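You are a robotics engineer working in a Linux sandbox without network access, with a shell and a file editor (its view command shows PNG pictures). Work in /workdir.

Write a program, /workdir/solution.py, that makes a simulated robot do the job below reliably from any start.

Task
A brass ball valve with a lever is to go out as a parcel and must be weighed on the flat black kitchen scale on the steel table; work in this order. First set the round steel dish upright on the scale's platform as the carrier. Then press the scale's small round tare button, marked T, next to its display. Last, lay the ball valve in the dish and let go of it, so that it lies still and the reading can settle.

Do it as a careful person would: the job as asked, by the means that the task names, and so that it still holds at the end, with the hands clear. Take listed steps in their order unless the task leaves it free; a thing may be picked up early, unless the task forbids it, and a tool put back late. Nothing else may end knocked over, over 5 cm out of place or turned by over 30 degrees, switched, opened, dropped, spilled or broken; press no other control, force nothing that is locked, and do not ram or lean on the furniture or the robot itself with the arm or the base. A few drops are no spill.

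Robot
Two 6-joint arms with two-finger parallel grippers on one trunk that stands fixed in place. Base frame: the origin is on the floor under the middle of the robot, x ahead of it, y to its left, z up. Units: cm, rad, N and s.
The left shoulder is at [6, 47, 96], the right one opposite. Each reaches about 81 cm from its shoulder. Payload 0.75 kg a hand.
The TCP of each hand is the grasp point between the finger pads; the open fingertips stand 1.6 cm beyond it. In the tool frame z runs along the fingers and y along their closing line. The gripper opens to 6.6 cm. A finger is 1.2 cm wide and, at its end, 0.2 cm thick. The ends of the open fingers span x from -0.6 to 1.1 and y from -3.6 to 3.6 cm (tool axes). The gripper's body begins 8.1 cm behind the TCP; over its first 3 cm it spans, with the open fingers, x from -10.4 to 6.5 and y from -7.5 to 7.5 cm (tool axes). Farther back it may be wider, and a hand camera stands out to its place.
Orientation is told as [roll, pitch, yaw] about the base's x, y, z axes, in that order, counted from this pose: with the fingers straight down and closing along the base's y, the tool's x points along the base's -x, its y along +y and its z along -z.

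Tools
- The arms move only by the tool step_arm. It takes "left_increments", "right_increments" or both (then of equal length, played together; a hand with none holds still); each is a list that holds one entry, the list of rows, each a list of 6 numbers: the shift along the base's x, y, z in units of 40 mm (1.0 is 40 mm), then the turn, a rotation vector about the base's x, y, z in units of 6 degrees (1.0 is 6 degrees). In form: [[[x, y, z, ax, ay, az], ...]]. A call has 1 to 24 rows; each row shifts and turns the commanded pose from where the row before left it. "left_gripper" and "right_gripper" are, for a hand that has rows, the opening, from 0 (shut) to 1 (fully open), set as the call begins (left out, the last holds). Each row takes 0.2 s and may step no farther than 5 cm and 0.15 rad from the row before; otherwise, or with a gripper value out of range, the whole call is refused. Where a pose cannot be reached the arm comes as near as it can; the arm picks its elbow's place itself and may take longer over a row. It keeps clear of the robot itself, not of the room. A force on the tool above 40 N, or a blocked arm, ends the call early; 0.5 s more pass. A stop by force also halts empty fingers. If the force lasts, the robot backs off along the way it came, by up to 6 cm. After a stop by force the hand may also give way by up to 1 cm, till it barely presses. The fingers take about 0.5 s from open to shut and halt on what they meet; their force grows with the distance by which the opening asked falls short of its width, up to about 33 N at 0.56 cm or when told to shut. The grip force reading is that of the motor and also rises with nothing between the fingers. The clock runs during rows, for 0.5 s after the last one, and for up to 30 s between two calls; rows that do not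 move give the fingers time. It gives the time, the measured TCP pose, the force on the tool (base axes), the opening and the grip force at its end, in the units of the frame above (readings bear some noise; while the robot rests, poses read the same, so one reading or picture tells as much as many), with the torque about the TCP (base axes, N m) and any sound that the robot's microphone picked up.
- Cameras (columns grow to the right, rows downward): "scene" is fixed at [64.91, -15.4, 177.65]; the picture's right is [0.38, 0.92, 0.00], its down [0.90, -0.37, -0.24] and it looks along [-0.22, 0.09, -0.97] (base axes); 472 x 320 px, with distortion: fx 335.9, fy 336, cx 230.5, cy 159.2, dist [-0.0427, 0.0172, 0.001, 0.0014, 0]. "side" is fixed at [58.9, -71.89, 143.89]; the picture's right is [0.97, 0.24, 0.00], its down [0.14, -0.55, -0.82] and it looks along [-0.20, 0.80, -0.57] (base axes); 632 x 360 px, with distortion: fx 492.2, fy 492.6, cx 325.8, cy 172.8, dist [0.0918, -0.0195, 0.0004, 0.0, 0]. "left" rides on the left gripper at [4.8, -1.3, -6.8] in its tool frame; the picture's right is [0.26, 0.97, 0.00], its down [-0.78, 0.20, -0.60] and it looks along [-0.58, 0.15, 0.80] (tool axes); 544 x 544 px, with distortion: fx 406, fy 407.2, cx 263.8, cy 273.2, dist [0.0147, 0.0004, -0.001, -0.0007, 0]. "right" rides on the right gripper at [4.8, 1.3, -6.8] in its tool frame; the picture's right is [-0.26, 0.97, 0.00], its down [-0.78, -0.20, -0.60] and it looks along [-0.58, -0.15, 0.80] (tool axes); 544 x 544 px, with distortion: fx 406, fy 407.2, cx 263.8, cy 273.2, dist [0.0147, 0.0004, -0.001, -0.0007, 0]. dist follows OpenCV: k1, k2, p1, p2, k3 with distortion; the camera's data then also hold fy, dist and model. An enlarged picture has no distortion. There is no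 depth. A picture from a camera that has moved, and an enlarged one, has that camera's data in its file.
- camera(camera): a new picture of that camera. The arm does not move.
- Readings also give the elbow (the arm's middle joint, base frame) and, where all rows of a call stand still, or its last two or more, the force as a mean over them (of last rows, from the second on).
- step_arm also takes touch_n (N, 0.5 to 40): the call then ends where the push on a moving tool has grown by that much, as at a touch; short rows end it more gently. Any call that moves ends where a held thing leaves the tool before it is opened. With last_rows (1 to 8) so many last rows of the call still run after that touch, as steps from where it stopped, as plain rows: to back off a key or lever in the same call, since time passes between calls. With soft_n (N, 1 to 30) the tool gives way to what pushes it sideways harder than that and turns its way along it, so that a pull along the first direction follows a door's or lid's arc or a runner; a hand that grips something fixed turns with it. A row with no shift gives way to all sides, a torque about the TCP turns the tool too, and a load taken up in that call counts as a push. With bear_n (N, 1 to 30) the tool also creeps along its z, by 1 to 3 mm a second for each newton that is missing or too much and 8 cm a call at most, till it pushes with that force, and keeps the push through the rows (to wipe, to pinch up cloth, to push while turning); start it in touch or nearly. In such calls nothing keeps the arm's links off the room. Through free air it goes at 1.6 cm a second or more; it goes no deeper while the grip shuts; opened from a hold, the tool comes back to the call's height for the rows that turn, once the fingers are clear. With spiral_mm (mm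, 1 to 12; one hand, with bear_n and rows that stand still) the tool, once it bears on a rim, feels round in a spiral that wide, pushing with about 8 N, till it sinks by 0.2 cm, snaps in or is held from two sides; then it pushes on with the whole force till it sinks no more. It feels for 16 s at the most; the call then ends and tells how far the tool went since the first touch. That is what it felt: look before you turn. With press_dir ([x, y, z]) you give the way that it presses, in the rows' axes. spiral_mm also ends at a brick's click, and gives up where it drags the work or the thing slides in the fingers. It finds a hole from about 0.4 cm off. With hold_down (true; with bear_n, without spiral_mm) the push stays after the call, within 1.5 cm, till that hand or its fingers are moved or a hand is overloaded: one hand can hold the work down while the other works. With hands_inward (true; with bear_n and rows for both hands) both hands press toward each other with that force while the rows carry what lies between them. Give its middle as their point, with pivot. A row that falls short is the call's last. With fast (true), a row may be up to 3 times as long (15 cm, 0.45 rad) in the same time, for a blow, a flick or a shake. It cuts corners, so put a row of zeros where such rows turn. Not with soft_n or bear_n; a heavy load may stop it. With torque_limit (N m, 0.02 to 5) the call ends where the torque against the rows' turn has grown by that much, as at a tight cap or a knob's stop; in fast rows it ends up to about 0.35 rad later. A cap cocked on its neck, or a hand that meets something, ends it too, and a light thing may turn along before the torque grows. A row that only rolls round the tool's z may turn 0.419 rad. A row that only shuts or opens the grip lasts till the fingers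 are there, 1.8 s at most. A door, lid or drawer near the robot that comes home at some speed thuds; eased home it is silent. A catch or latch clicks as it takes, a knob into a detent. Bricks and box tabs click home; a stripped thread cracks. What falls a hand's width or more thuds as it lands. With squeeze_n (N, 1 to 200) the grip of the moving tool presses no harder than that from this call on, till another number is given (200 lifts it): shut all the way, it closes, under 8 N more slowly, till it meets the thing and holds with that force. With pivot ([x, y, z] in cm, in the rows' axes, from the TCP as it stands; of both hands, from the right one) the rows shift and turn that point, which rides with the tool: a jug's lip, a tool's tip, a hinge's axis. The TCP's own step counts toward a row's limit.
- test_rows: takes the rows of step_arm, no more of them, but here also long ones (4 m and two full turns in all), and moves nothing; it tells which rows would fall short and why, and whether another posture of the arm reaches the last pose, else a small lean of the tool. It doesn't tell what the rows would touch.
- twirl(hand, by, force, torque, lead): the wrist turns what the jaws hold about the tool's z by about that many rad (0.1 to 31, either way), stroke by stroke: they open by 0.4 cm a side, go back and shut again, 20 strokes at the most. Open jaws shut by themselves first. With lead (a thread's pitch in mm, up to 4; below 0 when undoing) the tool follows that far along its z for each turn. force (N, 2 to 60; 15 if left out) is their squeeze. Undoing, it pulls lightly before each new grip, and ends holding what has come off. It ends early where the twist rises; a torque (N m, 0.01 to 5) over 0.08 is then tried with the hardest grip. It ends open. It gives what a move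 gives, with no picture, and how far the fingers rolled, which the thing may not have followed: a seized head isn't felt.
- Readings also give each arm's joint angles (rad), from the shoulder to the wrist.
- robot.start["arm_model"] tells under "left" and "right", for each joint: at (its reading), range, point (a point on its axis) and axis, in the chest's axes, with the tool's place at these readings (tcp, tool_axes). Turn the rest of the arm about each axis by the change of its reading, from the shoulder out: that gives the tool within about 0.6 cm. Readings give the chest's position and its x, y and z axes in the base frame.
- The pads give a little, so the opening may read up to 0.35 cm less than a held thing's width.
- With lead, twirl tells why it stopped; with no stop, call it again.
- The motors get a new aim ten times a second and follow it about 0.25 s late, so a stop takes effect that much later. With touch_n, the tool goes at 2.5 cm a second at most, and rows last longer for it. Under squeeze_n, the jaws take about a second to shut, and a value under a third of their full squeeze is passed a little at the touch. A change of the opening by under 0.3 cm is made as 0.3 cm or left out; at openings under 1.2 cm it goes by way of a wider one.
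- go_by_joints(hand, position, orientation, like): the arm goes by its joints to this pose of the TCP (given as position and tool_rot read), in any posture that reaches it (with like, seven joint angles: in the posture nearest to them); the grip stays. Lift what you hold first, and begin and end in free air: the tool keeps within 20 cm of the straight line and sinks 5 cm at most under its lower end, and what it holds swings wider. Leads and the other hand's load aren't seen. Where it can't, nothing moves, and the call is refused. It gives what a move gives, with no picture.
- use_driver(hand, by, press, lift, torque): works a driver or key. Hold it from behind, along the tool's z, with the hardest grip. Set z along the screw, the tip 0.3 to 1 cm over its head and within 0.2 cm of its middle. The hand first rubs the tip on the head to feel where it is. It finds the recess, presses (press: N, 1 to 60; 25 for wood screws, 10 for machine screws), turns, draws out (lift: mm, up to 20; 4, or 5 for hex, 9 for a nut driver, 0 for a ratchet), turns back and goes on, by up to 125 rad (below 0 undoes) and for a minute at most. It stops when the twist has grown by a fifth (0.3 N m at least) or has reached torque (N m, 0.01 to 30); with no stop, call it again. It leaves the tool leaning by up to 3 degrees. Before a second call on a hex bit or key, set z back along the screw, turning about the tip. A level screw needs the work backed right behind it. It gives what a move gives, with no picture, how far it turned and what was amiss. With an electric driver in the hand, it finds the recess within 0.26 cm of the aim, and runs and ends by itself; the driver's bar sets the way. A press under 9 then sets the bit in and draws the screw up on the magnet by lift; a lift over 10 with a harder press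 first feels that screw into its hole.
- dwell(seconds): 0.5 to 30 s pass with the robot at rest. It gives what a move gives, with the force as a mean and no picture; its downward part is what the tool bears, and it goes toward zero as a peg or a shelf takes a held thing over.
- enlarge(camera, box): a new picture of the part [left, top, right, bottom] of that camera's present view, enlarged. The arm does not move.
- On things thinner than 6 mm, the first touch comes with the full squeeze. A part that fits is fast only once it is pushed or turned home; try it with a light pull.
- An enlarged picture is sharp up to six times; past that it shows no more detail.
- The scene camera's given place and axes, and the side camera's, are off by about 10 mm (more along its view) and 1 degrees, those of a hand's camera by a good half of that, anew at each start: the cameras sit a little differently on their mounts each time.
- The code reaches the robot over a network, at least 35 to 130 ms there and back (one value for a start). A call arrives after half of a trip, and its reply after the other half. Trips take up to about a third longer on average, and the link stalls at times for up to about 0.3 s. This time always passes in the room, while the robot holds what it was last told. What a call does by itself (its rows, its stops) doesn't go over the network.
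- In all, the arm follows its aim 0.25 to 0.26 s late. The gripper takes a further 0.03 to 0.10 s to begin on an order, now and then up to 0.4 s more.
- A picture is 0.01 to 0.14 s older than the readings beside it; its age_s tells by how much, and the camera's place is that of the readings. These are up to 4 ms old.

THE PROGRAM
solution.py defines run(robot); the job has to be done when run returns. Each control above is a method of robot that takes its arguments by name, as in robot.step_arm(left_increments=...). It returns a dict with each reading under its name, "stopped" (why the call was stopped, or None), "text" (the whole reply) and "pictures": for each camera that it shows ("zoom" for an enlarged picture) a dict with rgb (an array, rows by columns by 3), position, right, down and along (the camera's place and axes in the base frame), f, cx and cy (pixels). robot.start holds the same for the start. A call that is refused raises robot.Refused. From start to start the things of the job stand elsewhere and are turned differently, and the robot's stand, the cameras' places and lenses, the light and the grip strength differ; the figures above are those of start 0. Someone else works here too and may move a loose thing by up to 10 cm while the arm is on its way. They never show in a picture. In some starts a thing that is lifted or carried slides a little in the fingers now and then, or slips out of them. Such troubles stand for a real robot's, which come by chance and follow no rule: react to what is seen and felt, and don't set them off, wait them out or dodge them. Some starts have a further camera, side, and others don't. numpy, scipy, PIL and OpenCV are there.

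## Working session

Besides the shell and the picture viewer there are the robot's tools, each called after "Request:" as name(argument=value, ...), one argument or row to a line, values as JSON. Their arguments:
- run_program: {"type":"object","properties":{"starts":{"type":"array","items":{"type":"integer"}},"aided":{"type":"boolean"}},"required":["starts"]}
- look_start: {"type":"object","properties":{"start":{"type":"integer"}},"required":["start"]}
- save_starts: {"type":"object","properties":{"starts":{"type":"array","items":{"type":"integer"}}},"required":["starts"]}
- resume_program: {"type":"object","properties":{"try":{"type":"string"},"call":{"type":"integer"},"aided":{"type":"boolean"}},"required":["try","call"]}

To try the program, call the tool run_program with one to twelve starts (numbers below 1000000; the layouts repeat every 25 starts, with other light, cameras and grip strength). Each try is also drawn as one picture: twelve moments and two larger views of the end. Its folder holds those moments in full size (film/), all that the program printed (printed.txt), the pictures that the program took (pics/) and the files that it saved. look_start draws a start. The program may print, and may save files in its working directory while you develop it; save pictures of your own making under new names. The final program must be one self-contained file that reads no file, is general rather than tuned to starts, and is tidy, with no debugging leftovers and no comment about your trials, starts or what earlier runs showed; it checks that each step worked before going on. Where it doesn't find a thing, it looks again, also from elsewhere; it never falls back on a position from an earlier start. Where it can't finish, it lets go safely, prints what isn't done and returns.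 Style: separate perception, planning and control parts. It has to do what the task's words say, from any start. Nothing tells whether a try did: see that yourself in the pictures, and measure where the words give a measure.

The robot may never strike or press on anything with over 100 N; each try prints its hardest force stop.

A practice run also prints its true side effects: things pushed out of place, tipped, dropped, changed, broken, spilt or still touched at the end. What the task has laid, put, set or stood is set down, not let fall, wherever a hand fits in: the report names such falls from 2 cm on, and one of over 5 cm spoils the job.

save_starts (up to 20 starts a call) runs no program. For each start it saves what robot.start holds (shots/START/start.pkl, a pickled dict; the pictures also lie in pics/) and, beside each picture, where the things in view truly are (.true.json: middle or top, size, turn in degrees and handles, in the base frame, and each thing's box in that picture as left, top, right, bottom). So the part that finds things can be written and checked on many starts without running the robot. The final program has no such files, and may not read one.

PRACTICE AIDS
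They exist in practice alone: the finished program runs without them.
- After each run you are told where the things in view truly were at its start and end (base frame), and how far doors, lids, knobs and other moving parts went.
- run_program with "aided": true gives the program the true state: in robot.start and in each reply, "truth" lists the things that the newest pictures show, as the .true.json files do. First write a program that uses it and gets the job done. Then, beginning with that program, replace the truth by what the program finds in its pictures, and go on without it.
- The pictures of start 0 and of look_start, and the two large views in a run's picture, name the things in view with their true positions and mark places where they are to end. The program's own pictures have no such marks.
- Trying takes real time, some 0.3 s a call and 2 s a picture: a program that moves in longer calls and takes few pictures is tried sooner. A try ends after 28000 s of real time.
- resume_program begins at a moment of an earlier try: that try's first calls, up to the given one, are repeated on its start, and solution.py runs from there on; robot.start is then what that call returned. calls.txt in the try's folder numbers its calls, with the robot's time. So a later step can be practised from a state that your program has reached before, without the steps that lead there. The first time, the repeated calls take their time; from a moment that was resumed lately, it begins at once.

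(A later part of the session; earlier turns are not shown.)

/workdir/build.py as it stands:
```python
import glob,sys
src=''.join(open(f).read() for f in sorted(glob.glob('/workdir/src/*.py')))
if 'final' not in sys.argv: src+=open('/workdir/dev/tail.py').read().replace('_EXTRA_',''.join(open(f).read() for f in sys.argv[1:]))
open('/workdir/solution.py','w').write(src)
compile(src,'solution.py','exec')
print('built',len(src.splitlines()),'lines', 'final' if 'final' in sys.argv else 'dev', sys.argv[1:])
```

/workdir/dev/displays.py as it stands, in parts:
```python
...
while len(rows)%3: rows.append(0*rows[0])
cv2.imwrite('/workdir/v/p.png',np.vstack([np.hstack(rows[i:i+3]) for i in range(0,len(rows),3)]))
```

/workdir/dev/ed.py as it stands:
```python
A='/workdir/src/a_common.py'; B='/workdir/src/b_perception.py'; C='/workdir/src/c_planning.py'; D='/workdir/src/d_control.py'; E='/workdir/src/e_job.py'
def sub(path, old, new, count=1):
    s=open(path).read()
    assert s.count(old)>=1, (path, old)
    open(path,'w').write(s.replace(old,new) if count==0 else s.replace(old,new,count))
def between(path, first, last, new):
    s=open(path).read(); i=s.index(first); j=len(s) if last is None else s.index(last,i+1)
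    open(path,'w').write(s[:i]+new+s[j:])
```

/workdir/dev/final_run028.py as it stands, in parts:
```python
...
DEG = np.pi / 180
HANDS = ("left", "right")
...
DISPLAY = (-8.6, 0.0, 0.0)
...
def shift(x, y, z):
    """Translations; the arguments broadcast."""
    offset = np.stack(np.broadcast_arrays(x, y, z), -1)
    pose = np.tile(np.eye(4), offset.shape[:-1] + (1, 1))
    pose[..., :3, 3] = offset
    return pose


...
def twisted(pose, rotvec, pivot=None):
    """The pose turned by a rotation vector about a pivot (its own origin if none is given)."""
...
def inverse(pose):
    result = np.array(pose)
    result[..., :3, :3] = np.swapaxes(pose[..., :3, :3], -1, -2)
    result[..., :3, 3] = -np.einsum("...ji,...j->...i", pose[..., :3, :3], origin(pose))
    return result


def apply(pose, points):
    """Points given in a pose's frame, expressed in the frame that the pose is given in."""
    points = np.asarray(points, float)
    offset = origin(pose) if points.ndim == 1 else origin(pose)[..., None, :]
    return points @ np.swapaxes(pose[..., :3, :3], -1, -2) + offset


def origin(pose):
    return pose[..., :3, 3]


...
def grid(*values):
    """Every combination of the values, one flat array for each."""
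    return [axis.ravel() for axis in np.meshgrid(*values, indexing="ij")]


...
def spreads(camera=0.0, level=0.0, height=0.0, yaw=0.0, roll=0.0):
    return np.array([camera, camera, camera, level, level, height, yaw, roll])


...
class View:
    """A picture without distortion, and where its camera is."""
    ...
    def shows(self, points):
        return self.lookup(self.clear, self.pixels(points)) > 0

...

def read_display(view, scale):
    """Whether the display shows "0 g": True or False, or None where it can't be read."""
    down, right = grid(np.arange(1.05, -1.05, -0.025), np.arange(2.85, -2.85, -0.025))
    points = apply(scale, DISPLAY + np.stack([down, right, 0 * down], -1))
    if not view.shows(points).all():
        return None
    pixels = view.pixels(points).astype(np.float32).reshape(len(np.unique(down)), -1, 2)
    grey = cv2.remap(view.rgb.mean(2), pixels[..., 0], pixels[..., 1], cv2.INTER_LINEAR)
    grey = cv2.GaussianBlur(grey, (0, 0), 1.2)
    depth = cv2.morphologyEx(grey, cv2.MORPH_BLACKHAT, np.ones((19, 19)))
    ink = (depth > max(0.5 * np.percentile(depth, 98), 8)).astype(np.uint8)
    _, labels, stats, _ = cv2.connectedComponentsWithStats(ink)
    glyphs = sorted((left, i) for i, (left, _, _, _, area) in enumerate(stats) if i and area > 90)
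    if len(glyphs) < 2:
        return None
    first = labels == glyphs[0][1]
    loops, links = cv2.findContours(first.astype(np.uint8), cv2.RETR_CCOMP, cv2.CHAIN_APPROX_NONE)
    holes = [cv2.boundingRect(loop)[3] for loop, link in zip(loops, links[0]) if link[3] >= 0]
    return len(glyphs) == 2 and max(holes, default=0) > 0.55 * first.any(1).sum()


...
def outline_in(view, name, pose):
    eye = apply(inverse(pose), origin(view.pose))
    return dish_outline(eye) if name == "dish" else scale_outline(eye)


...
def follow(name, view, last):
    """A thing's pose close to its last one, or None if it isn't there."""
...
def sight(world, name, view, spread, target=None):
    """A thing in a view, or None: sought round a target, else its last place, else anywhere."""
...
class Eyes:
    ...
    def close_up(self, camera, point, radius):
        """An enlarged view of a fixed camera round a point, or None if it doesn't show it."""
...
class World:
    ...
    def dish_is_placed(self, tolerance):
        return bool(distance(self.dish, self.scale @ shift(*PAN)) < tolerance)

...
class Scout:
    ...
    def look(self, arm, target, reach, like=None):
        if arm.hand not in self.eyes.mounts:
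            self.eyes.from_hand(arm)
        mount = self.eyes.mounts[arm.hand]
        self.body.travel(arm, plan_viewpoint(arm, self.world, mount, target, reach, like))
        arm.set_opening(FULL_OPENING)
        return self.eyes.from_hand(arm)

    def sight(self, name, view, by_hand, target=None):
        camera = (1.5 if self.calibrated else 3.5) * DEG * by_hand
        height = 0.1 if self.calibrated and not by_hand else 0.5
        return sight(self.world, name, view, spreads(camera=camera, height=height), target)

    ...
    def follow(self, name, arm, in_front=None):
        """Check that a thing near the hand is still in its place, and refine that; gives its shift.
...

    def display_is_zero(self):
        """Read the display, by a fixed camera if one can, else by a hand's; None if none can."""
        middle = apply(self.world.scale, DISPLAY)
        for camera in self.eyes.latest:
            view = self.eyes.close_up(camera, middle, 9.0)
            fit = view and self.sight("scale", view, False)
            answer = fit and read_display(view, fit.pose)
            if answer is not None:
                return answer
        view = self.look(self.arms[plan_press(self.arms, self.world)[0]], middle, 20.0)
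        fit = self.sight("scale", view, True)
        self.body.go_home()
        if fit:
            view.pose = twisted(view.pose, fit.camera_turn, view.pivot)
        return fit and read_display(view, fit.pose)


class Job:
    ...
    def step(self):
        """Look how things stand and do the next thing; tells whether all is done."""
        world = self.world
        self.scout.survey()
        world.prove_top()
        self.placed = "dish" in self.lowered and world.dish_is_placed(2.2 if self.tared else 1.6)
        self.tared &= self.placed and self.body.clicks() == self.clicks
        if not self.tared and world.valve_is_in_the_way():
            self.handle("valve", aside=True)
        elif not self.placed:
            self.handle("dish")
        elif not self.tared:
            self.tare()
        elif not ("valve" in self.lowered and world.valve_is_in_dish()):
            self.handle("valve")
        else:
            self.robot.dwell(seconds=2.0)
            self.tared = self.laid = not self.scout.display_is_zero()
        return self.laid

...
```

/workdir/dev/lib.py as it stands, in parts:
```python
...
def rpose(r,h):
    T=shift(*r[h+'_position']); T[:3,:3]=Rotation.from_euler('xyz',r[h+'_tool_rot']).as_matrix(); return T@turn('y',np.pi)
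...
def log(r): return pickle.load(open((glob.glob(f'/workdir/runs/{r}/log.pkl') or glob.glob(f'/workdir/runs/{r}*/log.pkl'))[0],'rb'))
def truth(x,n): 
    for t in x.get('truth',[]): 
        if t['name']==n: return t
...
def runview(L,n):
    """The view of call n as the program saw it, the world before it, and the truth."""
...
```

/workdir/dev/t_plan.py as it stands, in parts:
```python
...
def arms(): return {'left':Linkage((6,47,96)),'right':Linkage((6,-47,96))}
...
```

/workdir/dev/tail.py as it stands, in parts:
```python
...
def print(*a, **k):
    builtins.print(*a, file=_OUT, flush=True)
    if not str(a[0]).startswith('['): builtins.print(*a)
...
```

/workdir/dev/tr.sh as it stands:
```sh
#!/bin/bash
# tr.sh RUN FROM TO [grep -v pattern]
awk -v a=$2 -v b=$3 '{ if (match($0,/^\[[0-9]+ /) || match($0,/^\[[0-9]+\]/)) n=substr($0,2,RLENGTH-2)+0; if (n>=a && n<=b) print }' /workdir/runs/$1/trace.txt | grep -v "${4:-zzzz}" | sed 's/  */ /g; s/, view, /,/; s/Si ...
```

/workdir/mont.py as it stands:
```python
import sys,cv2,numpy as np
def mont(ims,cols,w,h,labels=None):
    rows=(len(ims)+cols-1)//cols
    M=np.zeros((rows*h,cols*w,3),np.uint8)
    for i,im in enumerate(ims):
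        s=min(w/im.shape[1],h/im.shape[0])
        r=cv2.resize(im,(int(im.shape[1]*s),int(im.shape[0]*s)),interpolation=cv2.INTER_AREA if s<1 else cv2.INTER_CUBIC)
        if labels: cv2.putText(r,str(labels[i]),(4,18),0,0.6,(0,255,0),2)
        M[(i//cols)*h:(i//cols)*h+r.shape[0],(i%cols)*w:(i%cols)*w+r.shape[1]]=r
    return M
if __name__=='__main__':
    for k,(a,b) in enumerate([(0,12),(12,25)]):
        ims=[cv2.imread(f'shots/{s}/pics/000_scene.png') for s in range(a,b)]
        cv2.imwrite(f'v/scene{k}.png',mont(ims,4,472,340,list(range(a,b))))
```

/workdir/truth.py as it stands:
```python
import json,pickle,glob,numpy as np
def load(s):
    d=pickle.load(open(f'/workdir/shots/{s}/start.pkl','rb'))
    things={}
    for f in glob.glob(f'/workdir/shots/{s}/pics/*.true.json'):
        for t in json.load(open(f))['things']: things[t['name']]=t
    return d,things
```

```bash
cd /workdir; cat > dev/t_held.py <<'E'
import os; os.environ['OMP_NUM_THREADS']=os.environ['OPENBLAS_NUM_THREADS']='1'
exec(open('/workdir/dev/lib.py').read())
from multiprocessing import Pool
def case(r):
    L=log(r); out=[]
    for n,(k,x) in enumerate(L,1):
        if k=='camera' and x.get('load') and x['load']['name']=='dish' and x['args']['camera'] in HANDS and 'truth' in x:
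            v,w,T,cam=runview(L,n)
            # the truth nearest in time, with the dish in the air
            td=truth(x,'steel parts dish') or T['steel parts dish']
            P=twisted(rpose(x['state'],cam),x['skew'][cam]); held=P@inverse(x['load']['hold'])
            fit=outline_in(v,'dish',held).fit(v,held,spreads(1.5*DEG,0.7,0.4),6000,0.3,least=0.2)
            f2=follow('dish',v,held)
            ts=np.array(T['kitchen scale']['centre'])[:2]; off=origin(w.scale)[:2]-ts
            tr=np.array(td['centre'])[:2]+off
            # where it ended
            end=[truth(y,'steel parts dish') for _,y in L[n+8:n+20] if truth(y,'steel parts dish')][-1]
            out.append((r,n,origin(held)[:2]-tr,origin(fit.pose)[:2]-tr,fit.score,None if f2 is None else origin(f2)[:2]-tr,np.array(end['centre'])[:2]-ts-(1.8,0),td.get('tilt')))
    return out
if __name__=='__main__':
    runs=[os.path.basename(os.path.dirname(p)) for p in sorted(glob.glob('/workdir/runs/*/log.pkl')) if os.path.basename(os.path.dirname(p))[:3]>=sys.argv[1]]
    R=[]
    with Pool(2) as P:
        for out in P.imap(case,runs):
            for o in out: print(o[0],o[1],'model',o[2],'fit',o[3],'%.2f'%o[4],'follow',o[5],'end',o[6],'tilt',o[7]); R.append(o)
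    for i,n in ((2,'model'),(3,'fit'),(6,'end')):
        e=np.array([np.linalg.norm(o[i]) for o in R]); print(n,np.percentile(e,[50,90,100]))
E
time python dev/t_held.py 015 2>&1 | sed 's/  */ /g' | tail -70
```

```text
015_start139 51 model [-0.06 0.01] fit [0.06 0.19] 0.74 follow [0.03 0.23] end [0.2 0.3] tilt 1
015_start139 210 model [0.14 0.21] fit [0.16 0.19] 0.73 follow [0.17 0.25] end [0.2 0.1] tilt 2
015_start140 70 model [ 0.06 -0.11] fit [-0.06 -0.81] 0.82 follow [-0.03 -0.18] end [-0.1 0.1] tilt 6
015_start141 47 model [0.12 0.38] fit [0.12 0.56] 0.74 follow [ 0.22 -0.1 ] end [0.2 0.5] tilt 4
015_start142 80 model [ 0.28 -0.09] fit [ 0.25 -0.91] 0.79 follow [ 0.44 -1.46] end [-0. -0.3] tilt 6
015_start143 47 model [-0. 0.02] fit [ 0.43 -0.36] 0.81 follow [ 0.28 -0.2 ] end [ 0.2 -0.4] tilt 2
015_start144 47 model [ 0.05 -0.03] fit [-0.04 0.18] 0.76 follow [0.02 0.15] end [-0.1 0.1] tilt 1
015_start145 83 model [0.06 0.04] fit [-0.06 -0.43] 0.39 follow None end [0.2 0.1] tilt 3
015_start146 78 model [0.38 0.13] fit [0.26 0.25] 0.54 follow [0.04 0.09] end [-0.3 -0.2] tilt 2
016_start126 60 model [-0.02 -0.72] fit [-0.08 -0.05] 0.55 follow [-0.15 0.2 ] end [-0. 0.7] tilt 1
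016_start127 55 model [0.4 0.14] fit [0.02 0.09] 0.37 follow None end [-0.4 -0.2] tilt 1
016_start128 89 model [0.37 0.31] fit [ 0.37 -0.12] 0.63 follow [ 0.38 -0.08] end [-0.2 -0.3] tilt 1
016_start128 211 model [0.13 0.39] fit [0.04 0.15] 0.75 follow [-0.04 -0.13] end [-0.1 -0.5] tilt 2
016_start130 80 model [-0.02 -0.13] fit [-0.02 -0.13] 0.00 follow None end [-0. 0.2] tilt 2
016_start131 55 model [0.32 0.19] fit [0.54 0.46] 0.33 follow None end [-0.4 -0.4] tilt 3
016_start134 75 model [ 0. -0.29] fit [-0.06 -0.28] 0.00 follow None end [0.1 0.4] tilt 4
016_start139 62 model [0.66 1.02] fit [0.18 0.27] 0.57 follow None end [-0.6 -1.2] tilt 3
016_start145 100 model [ 0.26 -0.06] fit [ 0.5 -0.83] 0.39 follow None end [-0.2 0.8] tilt 11
018_start206 28 model [1.08 1.65] fit [0.75 0.79] 0.49 follow [0.77 0.79] end [-0.9 -1.5] tilt 2
018_start209 54 model [ 0.24 -0.08] fit [ 0.19 -0.87] 0.35 follow None end [-0.2 -0.6] tilt 5
018_start211 62 model [-0.81 -0.2 ] fit [-0.02 -0.2 ] 0.82 follow None end [-22.2 -14.6] tilt 4
018_start211 91 model [-0.27 -0.29] fit [ 0.04 -0.2 ] 0.76 follow [ 0.06 -0.19] end [0.5 0.2] tilt 1
023_start233 128 model [ 0.06 -0.17] fit [0.66 0.21] 0.64 follow [0.55 0. ] end [0.4 0.1] tilt 1
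024_start301 48 model [-0.02 -0.25] fit [-0.26 -0.35] 0.35 follow None end [0.2 0.1] tilt 4
024_start302 62 model [-0.46 0.78] fit [-0.07 0.26] 0.61 follow [-0.18 0.26] end [ 0.5 -0.7] tilt 2
024_start303 73 model [-0.25 0.39] fit [-0.25 0.39] 0.00 follow None end [ 0.4 -0.4] tilt 4
024_start304 84 model [-0.49 -0.32] fit [-1.77 1.1 ] 0.55 follow None end [ 0.9 -0.1] tilt 10
024_start305 85 model [ 0.05 -0.09] fit [-0.04 -0. ] 0.31 follow None end [0.1 0.2] tilt 4
024_start306 58 model [0.11 0.17] fit [0.6 0.41] 0.54 follow None end [0.2 0.1] tilt 1
025_start233 29 model [-0.58 -0.53] fit [ 0.32 -0.34] 0.67 follow [ 0.23 -0.54] end [1. 0.9] tilt 2
025_start236 56 model [-0.57 -0.13] fit [-0.13 -0.48] 0.80 follow None end [0.8 0.1] tilt 5
025_start90024 28 model [-0.29 -0.24] fit [ 0.03 -0.35] 0.89 follow [ 0.06 -0.34] end [0.5 0.4] tilt 1
026_start307 73 model [0.57 0.32] fit [0.11 0.27] 0.33 follow None end [-0.3 -0.2] tilt 5
026_start308 66 model [0.88 1.31] fit [0.72 1.28] 0.87 follow [0.73 1.14] end [ 0. -1.2] tilt 2
026_start309 109 model [0.26 0.1 ] fit [ 0.17 -0.17] 0.40 follow None end [-0. -0.1] tilt 4
026_start310 47 model [0.68 1.57] fit [0.52 0.6 ] 0.73 follow [0.5 0.49] end [-0.2 -1.3] tilt 3
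026_start311 87 model [-0.01 0.36] fit [-0.06 0.01] 0.46 follow None end [ 0.1 -0.5] tilt 3
026_start312 49 model [0.4 0.97] fit [0.51 0.46] 0.81 follow [0.49 0.31] end [-0.2 -0.3] tilt 1
026_start313 97 model [-0.67 -0.35] fit [-0.17 -0.33] 0.81 follow [ 0.5 -0.68] end [1. 0.4] tilt 3
026_start314 47 model [-0.53 -0.24] fit [-0.53 -0.24] 0.00 follow None end [0.6 0.1] tilt 3
027_start315 83 model [-1.23 -0.55] fit [-0.92 -0.31] 0.29 follow None end [1.5 0.7] tilt 1
027_start315 111 model [-0.18 -0.04] fit [-0.62 -0.1 ] 0.43 follow None end [ 0.3 -0.1] tilt 2
027_start316 58 model [-0.27 -0.06] fit [-0.27 -0.06] 0.00 follow None end [0.3 0.1] tilt 2
027_start317 48 model [-0.04 -0.11] fit [-0.22 -0.06] 0.67 follow [-0.5 -0.1] end [0.2 0.1] tilt 2
027_start318 47 model [-0.36 -0.51] fit [ 0.02 -0.37] 0.88 follow [ 0.03 -0.4 ] end [0.5 0.5] tilt 2
027_start319 83 model [ 0.57 -0.09] fit [ 0.57 -0.09] 0.00 follow None end [-0.6 0.2] tilt 1
027_start320 49 model [-0.9 0.61] fit [0.09 0.29] 0.80 follow None end [ 1.2 -0.5] tilt 5
027_start320 157 model [-0.24 -0.31] fit [0.01 0.08] 0.41 follow None end [0.2 0.3] tilt 3
027_start321 80 model [ 0.17 -0.03] fit [ 0.01 -0.1 ] 0.46 follow None end [-0. -0.1] tilt 1
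027_start322 80 model [0.36 0.49] fit [0.07 0.4 ] 0.61 follow [ 0.5 -0.08] end [-0.2 -0.5] tilt 2
029_start406 28 model [0.55 0.52] fit [0.55 0.52] 0.00 follow None end [-0.5 -0.7] tilt 2
029_start407 56 model [1.04 0.99] fit [0.5 0.48] 0.34 follow None end [-0.9 -1.1] tilt 2
model [0.4 1.2 1.97]
fit [0.4 0.94 2.08]
end [ 0.52 1.34 26.57]
real	0m14.682s
user	0m24.105s
sys	0m3.537s
```

```bash
cd /workdir; cat > dev/t_disp.py <<'E'
import os; os.environ['OMP_NUM_THREADS']=os.environ['OPENBLAS_NUM_THREADS']='1'
exec(open('/workdir/dev/lib.py').read())
from multiprocessing import Pool
def strip(view,scale):
    down, right = grid(np.arange(1.05, -1.05, -0.025), np.arange(2.85, -2.85, -0.025))
    points = apply(scale, DISPLAY + np.stack([down, right, 0 * down], -1))
    pixels = view.pixels(points).astype(np.float32).reshape(len(np.unique(down)), -1, 2)
    return cv2.remap(view.rgb, pixels[..., 0], pixels[..., 1], cv2.INTER_LINEAR)[...,::-1].clip(0,255).astype(np.uint8)
def case(r):
    L=log(r); out=[]
    for n,(k,x) in enumerate(L,1):
        if not x.get('world') or x['world'].get('scale') is None or x['world'].get('dish') is None: continue
        hand=k=='camera' and x['args']['camera'] in HANDS and n<len(L) and L[n][0]=='step_arm' and L[n][1]['args'].get(x['args']['camera']+'_gripper')==0 and x['args']['camera'] in x['mounts']
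        if k=='enlarge' or hand:
            try: v,w,T,cam=runview(L,n)
            except Exception as e: continue
            if hand and not (w.dish_is_placed(2.5) and v.shows(apply(w.scale,DISPLAY))): continue
            fit=sight(w,'scale',v,spreads(camera=1.5*DEG*hand,height=.5 if hand else .1))
            if not fit: out.append((r,n,cam,None,None)); continue
            v.pose=twisted(v.pose,fit.camera_turn,v.pivot)
            out.append((r,n,cam,v,fit.pose))
    return out
if __name__=='__main__':
    runs=[os.path.basename(os.path.dirname(p)) for p in sorted(glob.glob('/workdir/runs/*/log.pkl')) if os.path.basename(os.path.dirname(p))[:3]>='012']
    R=[]
    with Pool(2) as P:
        for out in P.imap(case,runs):
            for o in out:
                if o[3] is not None: o[3].slope=None; o[3].rgb=o[3].rgb.astype(np.uint8); R.append((*o[:3],vars(o[3]),o[4]))
                else: print('nofit',o[:3])
    pickle.dump(R,open('/workdir/v/disp.pkl','wb')); print(len(R))
E
time python dev/t_disp.py
```

```text
235
real	0m55.808s
user	1m39.549s
sys	0m6.041s
```

```bash
cd /workdir; cat > dev/t_disp2.py <<'E'
src=open('/workdir/dev/t_disp.py').read().split("if __name__")[0]; exec(src)
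old={}; exec(open('/workdir/dev/final_run028.py').read(),old)
R=pickle.load(open('/workdir/v/disp.pkl','rb')); from collections import Counter; C=Counter(); ims={}
for r,n,cam,d,pose in R:
    v=View.__new__(View); v.__dict__.update(d); v.rgb=v.rgb.astype(np.float32)
    a,b=old['read_display'](v,pose),read_display(v,pose); key=(cam in HANDS,a,b); C[key]+=1
    im=cv2.resize(strip(v,pose),(126,46),interpolation=cv2.INTER_AREA); ims.setdefault(key,[]).append(im)
    if a!=b: print(r,n,cam,a,b)
print(C); rows=[]
for key,l in ims.items():
    lab=np.zeros((46,126,3),np.uint8); cv2.putText(lab,' '.join(str(k)[0] for k in key),(4,30),0,.8,(0,255,255),2); l=[lab]+l
    l+= [0*lab]*(-len(l)%11); rows+=[np.hstack(l[i:i+11]) for i in range(0,len(l),11)]
cv2.imwrite('/workdir/v/p.png',np.vstack(rows))
E
python - <<'E'
exec(open('/workdir/dev/ed.py').read())
sub(B,'''    """Whether the display shows "0 g": True or False, or None where it can't be read."""''','''    """Whether the display shows "0 g"; None where it is unclear or the dish juts over it."""''')
sub(B,'''    if len(glyphs) < 2:
        return None
''','''    if len(glyphs) < 2 or ink[0].sum() > 20:
        return None
''')
E
python dev/t_disp2.py
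```

```text
029_start407 89 scene False None
029_start407 107 scene False None
029_start407 125 scene False None
029_start407 143 scene True None
029_start407 207 scene False None
Counter({(False, np.True_, np.True_): 79, (True, False, False): 72, (False, False, False): 68, (True, np.True_, np.True_): 11, (False, False, None): 4, (False, np.True_, None): 1})
```

View /workdir/v/p.png

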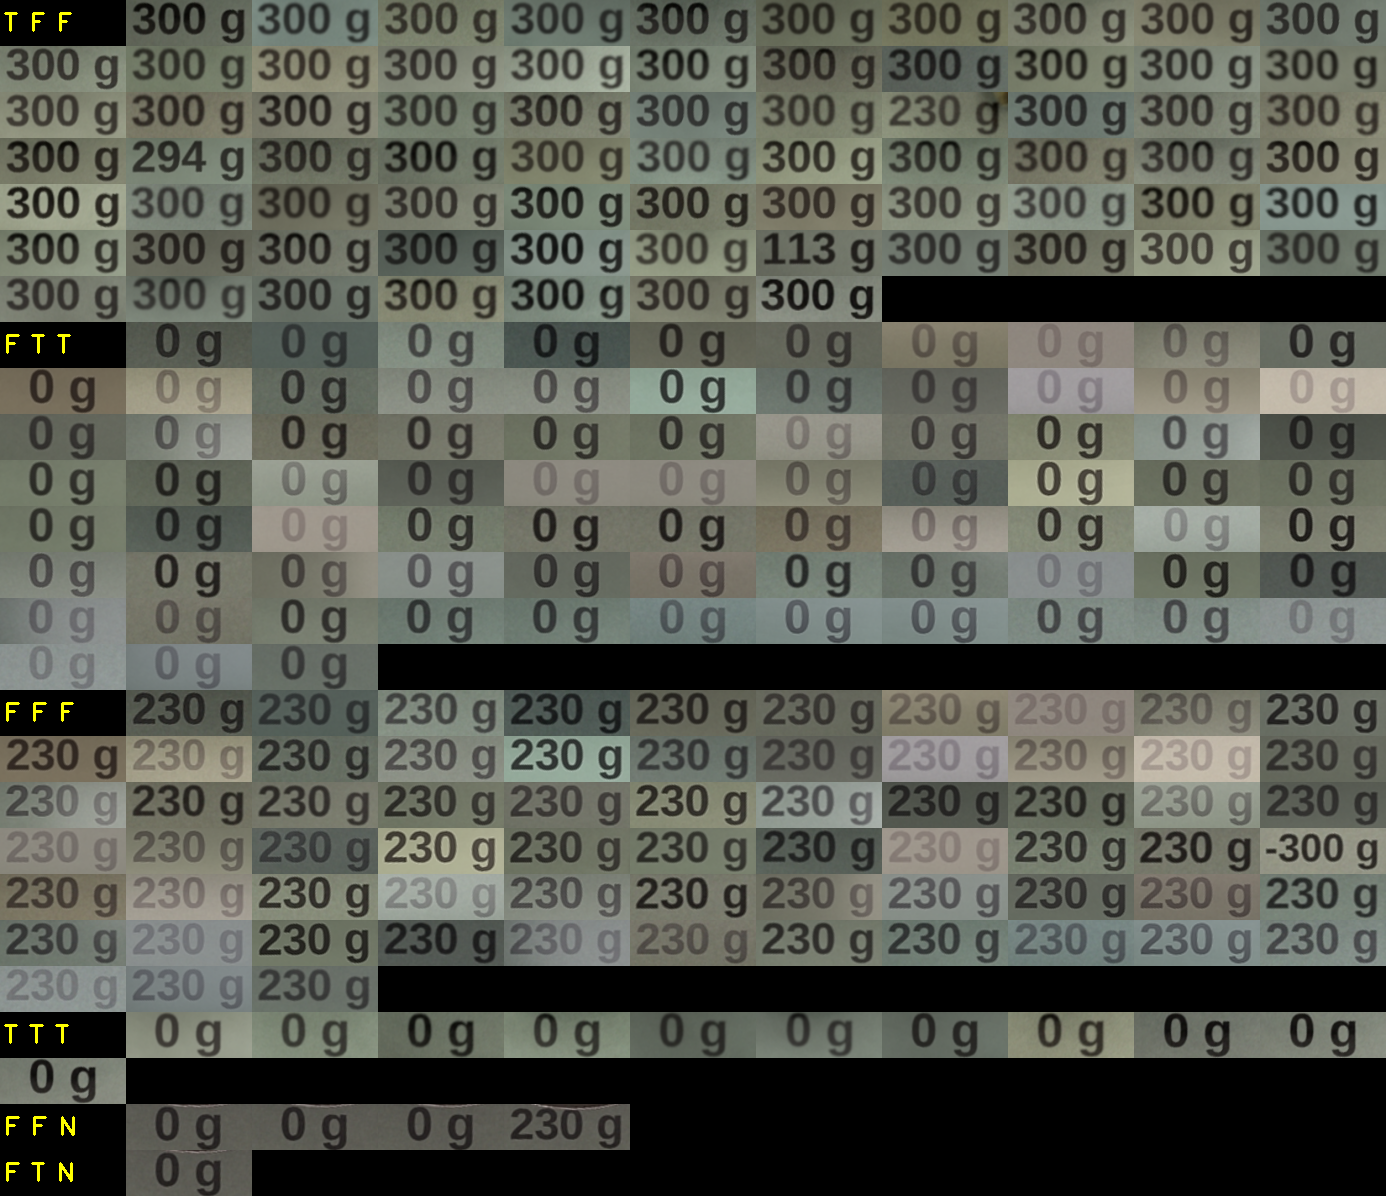

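```bash
cd /workdir; cat > dev/t_disp3.py <<'E'
src=open('/workdir/dev/t_disp.py').read().split("if __name__")[0]; exec(src)
R=pickle.load(open('/workdir/v/disp.pkl','rb')); k=0; h=0
for r,n,cam,d,pose in R:
    v=View.__new__(View); v.__dict__.update(d); v.rgb=v.rgb.astype(np.float32)
    a=read_display(v,pose)
    if cam not in HANDS and a is not None and not a:
        k+=1
        if k==43: print('-300:',r,n)
    if cam in HANDS and a is not None and not a:
        h+=1
        if h in(29,34,61): print('odd hand',r,n)
    if r=='029_start407' and cam=='scene': print(n,[read_display(v,pose@shift(s,0,0)) for s in (-.2,-.1,0,.1,.2,.3,.5,.7,.9)])
E
python dev/t_disp3.py
```

```text
odd hand 015_start142 153
odd hand 016_start126 76
-300: 023_start233 251
odd hand 026_start313 116
89 [None, np.True_, None, None, None, None, None, False, False]
107 [None, np.True_, None, None, None, None, None, False, False]
125 [None, np.True_, None, None, None, None, None, False, False]
143 [None, np.True_, None, None, None, None, None, False, False]
207 [False, None, None, None, None, None, False, False, False]
```

```bash
cd /workdir; W=200 dev/tr.sh 023_start233 228 262 "move(\|opening"; tail -3 runs/023_start233/trace.txt; W=200 dev/tr.sh 016_start126 70 77 "move(\|opening"
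```

```text
[230] follow(dish, left) -> [0.55 0.35 0. ] yaw 0 [50.65 8.81 86.87] yaw 60| true [50.6, 8.2, 88.9] yaw 143.0
[232] follow(dish, left) -> [0.15 0.01 0. ] yaw 0 [50.81 8.82 86.89] yaw 60| true [50.6, 8.2, 88.9] yaw 143.0
[235] > put(left, Grip(dish at [4.7 5.14 3.19] lean 31 askew -0 open 4.2), [48.56 -9.62 84.94] yaw 45, False)
[236] > set_down(left, Grip(dish at [4.7 5.14 3.19] lean 31 askew -0 open 4.2), [48.25 -2.68 88.63] yaw 10 tilt 33)
[242] feel_down([48.25 -2.68 87.13] yaw 10 tilt 33, 0.60) -> None [48.41 -2.73 89.96] yaw 10 tilt 34 F [3.4, -2.8, 6.6] w 0.22
[245] > survey()
[249] sight(scale,False, None) -> ([48.07 7.98 86.71] yaw 1 cam [-0. -0. 0.] score 0.95) | true [48.3, 8.0, 85.9] yaw -90.0
[249] sight(dish,False, None) -> ([ 48.6 -10.58 85.02] yaw 45 cam [-0. -0. 0.] score 0.93) | true [48.4, -10.5, 87.1] yaw 128.0
[249] sight(valve,False, None) -> ([34.51 -5.85 86.69] yaw -25 score 0.93) | true [34.7, -5.5, 87.2] yaw -31.0
[251] sight(scale,False) -> ([48.13 8.08 86.69] yaw 1 cam [-0. -0. 0.] score 0.84) | true [48.3, 8.0, 85.9] yaw -90.0
[251] display_is_zero() -> False 
zero after removing dish False
calls 251 clock 463.4 stops 0
[251 463s]   display_is_zero() -> False (0.4s) 
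zero after removing dish False
calls 251 clock 463.4 stops 0
[71] > survey()
[74] sight(scale,False, None) -> ([51.94 13.27 87.01] yaw -0 cam [-0. 0. -0.] score 0.93) | true [52.0, 13.4, 85.9] yaw -90.0
[74] sight(dish,False, None) -> ([53.84 13.95 86.93] yaw 0 cam [-0. 0. 0.] score 0.88) | true [53.8, 14.1, 88.9] yaw 64.0
[74] sight(valve,False, None) -> ([ 65.61 -14.97 86.83] yaw 16 score 0.93) | true [65.5, -14.4, 87.2] yaw 15.0
[74] > tare()
[76] sight(scale,True, None) -> ([51.85 13.23 86.81] yaw -0 cam [-0.17 0.08 -0.11] score 0.91) | true [52.0, 13.4, 85.9] yaw -90.0
```

```bash
cd /workdir; python - <<'E'
exec(open('/workdir/dev/ed.py').read())
between(E,'    def display_is_zero(self):','        view = self.look(self.arms[plan_press','''    def display_is_zero(self, expected):
        """Read the display; None if it can't be read.

        A hand's camera decides, unless a fixed one already sees what is expected.
        """
        middle = apply(self.world.scale, DISPLAY)
        for camera in self.eyes.latest:
            view = self.eyes.close_up(camera, middle, 9.0)
            fit = view and self.sight("scale", view, False)
            if fit and read_display(view, fit.pose) == expected:
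                return expected
''')
sub(E,'not self.scout.display_is_zero()','not self.scout.display_is_zero(expected=False)')
sub(E,'self.scout.display_is_zero()\n','self.scout.display_is_zero(expected=True)\n')
E
grep -n "display_is_zero" src/*.py; awk 'length>100{print FILENAME": "FNR}' src/*.py
cat > dev/x_blind.py <<'E'
# the fixed cameras misread the display
_rd = read_display
def read_display(view, scale):
    a = _rd(view, scale); fixed = origin(view.pose)[2] > 125
    print('[   read_display fixed', fixed, a)
    return (None if a is None else not a) if fixed else a
E
python build.py dev/x_blind.py
```

```text
src/e_job.py:123:    def display_is_zero(self, expected):
src/e_job.py:193:            self.tared = self.laid = not self.scout.display_is_zero(expected=False)
src/e_job.py:212:        self.clicks, zero = self.body.clicks(), self.scout.display_is_zero(expected=True)
built 1867 lines dev ['dev/x_blind.py']
```

Request:
run_program(
  starts=[407,402,411],
  aided=true,
)

```text
start 407: the program ran to its end; ended at 341 s after 194 calls; force stops 0; side effects: none; picture: runs/030_start407/film.png
truly, at the start (base frame, cm): steel parts dish middle [43.7, -15.1, 87.1], turned -55.0 degrees; kitchen scale pan top [53.8, 8.9, 86.8], turned -90.0 degrees; kitchen scale tare button middle [43.4, 3.4, 86.9], slid to -0.0 (shut 0.0, open 0.2); ball valve middle [67.8, -7.7, 87.2], turned 125.0 degrees; kitchen scale middle [52.0, 8.9, 85.9], turned -90.0 degrees; ball valve lever middle [66.9, -6.5, 89.8], turned to 0.0 degrees (shut 90.0, open 0.0)
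truly, at the end (base frame, cm): steel parts dish middle [53.1, 8.1, 88.9], turned -2.0 degrees; kitchen scale pan top [53.8, 8.9, 86.8], turned -90.0 degrees; kitchen scale tare button middle [43.4, 3.4, 86.9], slid to -0.0 (shut 0.0, open 0.2); ball valve middle [54.1, 7.8, 90.4], turned -9.0 degrees; ball valve lever middle [55.6, 7.6, 93.0], turned to 0.0 degrees (shut 90.0, open 0.0); stirring rod middle [50.0, -56.5, 85.3], turned 4.0 degrees; kitchen scale middle [52.0, 8.9, 85.9], turned -90.0 degrees; safety goggles middle [44.0, -68.0, 88.7], turned -70.0 degrees
truly, parts that move: kitchen scale tare button slides from 0 (shut) to 2 (open) mm: -0 at the start, -0 to 2 on the way, -0 at the end; ball valve lever turns from 90 (shut) to 0 (open) degrees: 0 at the start, 0 to 0 on the way, 0 at the end
Setback: the dish is not where it was seen
   !! heard 90 click
Done: the valve lies in the dish on the tared scale.
calls 194 clock 341.3 stops 0

start 402: the program ran to its end; ended at 172 s after 104 calls; force stops 0; side effects: none; picture: runs/030_start402/film.png
truly, at the start (base frame, cm): steel parts dish middle [38.7, -8.0, 87.1], turned -115.0 degrees; kitchen scale pan top [53.8, 23.4, 86.8], turned -90.0 degrees; kitchen scale tare button middle [43.4, 17.9, 86.9], slid to -0.0 (shut 0.0, open 0.2); ball valve middle [61.6, 7.3, 87.2], turned -44.0 degrees; kitchen scale middle [52.0, 23.4, 85.9], turned -90.0 degrees; ball valve lever middle [62.7, 6.3, 89.8], turned to 0.0 degrees (shut 90.0, open 0.0); stirring rod middle [50.0, -41.5, 85.3], turned 4.0 degrees; washing-up liquid middle [72.0, -20.6, 96.2], turned -90.0 degrees
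truly, at the end (base frame, cm): steel parts dish middle [53.9, 23.9, 88.9], turned -80.0 degrees; kitchen scale pan top [53.8, 23.4, 86.8], turned -90.0 degrees; kitchen scale tare button middle [43.4, 17.9, 86.9], slid to -0.0 (shut 0.0, open 0.2); ball valve middle [54.1, 23.6, 90.4], turned -62.0 degrees; safety goggles middle [44.0, -53.0, 88.7], turned -70.0 degrees; ball valve lever middle [54.8, 22.3, 93.0], turned to 0.0 degrees (shut 90.0, open 0.0); stirring rod middle [50.0, -41.5, 85.3], turned 4.0 degrees; kitchen scale middle [52.0, 23.4, 85.9], turned -90.0 degrees; lab beaker middle [59.8, -55.0, 89.7], turned 0.0 degrees
truly, parts that move: kitchen scale tare button slides from 0 (shut) to 2 (open) mm: -0 at the start, -0 to 2 on the way, -0 at the end; ball valve lever turns from 90 (shut) to 0 (open) degrees: 0 at the start, 0 to 0 on the way, 0 at the end
   !! heard 56 click
Done: the valve lies in the dish on the tared scale.
calls 104 clock 171.9 stops 0

start 411: the program ran to its end; ended at 331 s after 187 calls; force stops 0; side effects: none; picture: runs/030_start411/film.png
truly, at the start (base frame, cm): steel parts dish middle [42.5, -14.9, 87.1], turned -161.0 degrees; kitchen scale pan top [64.8, 8.0, 86.8], turned -90.0 degrees; kitchen scale tare button middle [54.4, 2.5, 86.9], slid to -0.0 (shut 0.0, open 0.2); ball valve middle [60.3, -15.5, 87.2], turned 102.0 degrees; ball valve lever middle [60.0, -14.0, 89.8], turned to 0.0 degrees (shut 90.0, open 0.0); kitchen scale middle [63.0, 8.0, 85.9], turned -90.0 degrees; stirring rod middle [50.0, -46.5, 85.3], turned 4.0 degrees
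truly, at the end (base frame, cm): steel parts dish middle [65.3, 7.8, 88.9], turned -140.0 degrees; kitchen scale pan top [64.8, 8.0, 86.8], turned -90.0 degrees; kitchen scale tare button middle [54.4, 2.5, 86.9], slid to -0.0 (shut 0.0, open 0.2); ball valve middle [66.3, 7.2, 90.4], turned -30.0 degrees; stirring rod middle [50.0, -46.5, 85.3], turned 4.0 degrees; safety goggles middle [44.0, -58.0, 88.7], turned -70.0 degrees
truly, parts that move: kitchen scale tare button slides from 0 (shut) to 2 (open) mm: -0 at the start, -0 to 2 on the way, -0 at the end; ball valve lever turns from 90 (shut) to 0 (open) degrees: 0 at the start, 0 to 0 on the way, 0 at the end
   !! heard 114 click
Done: the valve lies in the dish on the tared scale.
calls 187 clock 331.4 stops 0
```

```bash
cd /workdir; grep -h "read_display\|display_is_zero" runs/030_*/trace.txt | cut -c1-100; python build.py final; cp solution.py dev/final_run031.py; rm -rf src_run031; cp -r src src_run031
```

```text
[   read_display fixed True True
[   read_display fixed True True
[   read_display fixed False True
[66 116s]   display_is_zero() -> True (1.8s) 
[   read_display fixed True False
[   read_display fixed True False
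[   read_display fixed False False
[104 172s]   display_is_zero() -> False (1.8s) 
[   read_display fixed True True
[   read_display fixed True True
[   read_display fixed False True
[101 172s]   display_is_zero() -> True (1.6s) 
[   read_display fixed True False
[   read_display fixed True False
[   read_display fixed False False
[194 341s]   display_is_zero() -> False (1.6s) 
[   read_display fixed True True
[   read_display fixed True True
[   read_display fixed False True
[124 223s]   display_is_zero() -> True (1.5s) 
[   read_display fixed True False
[   read_display fixed True False
[   read_display fixed False False
[187 331s]   display_is_zero() -> False (1.9s) 
built 1767 lines final ['final']
```

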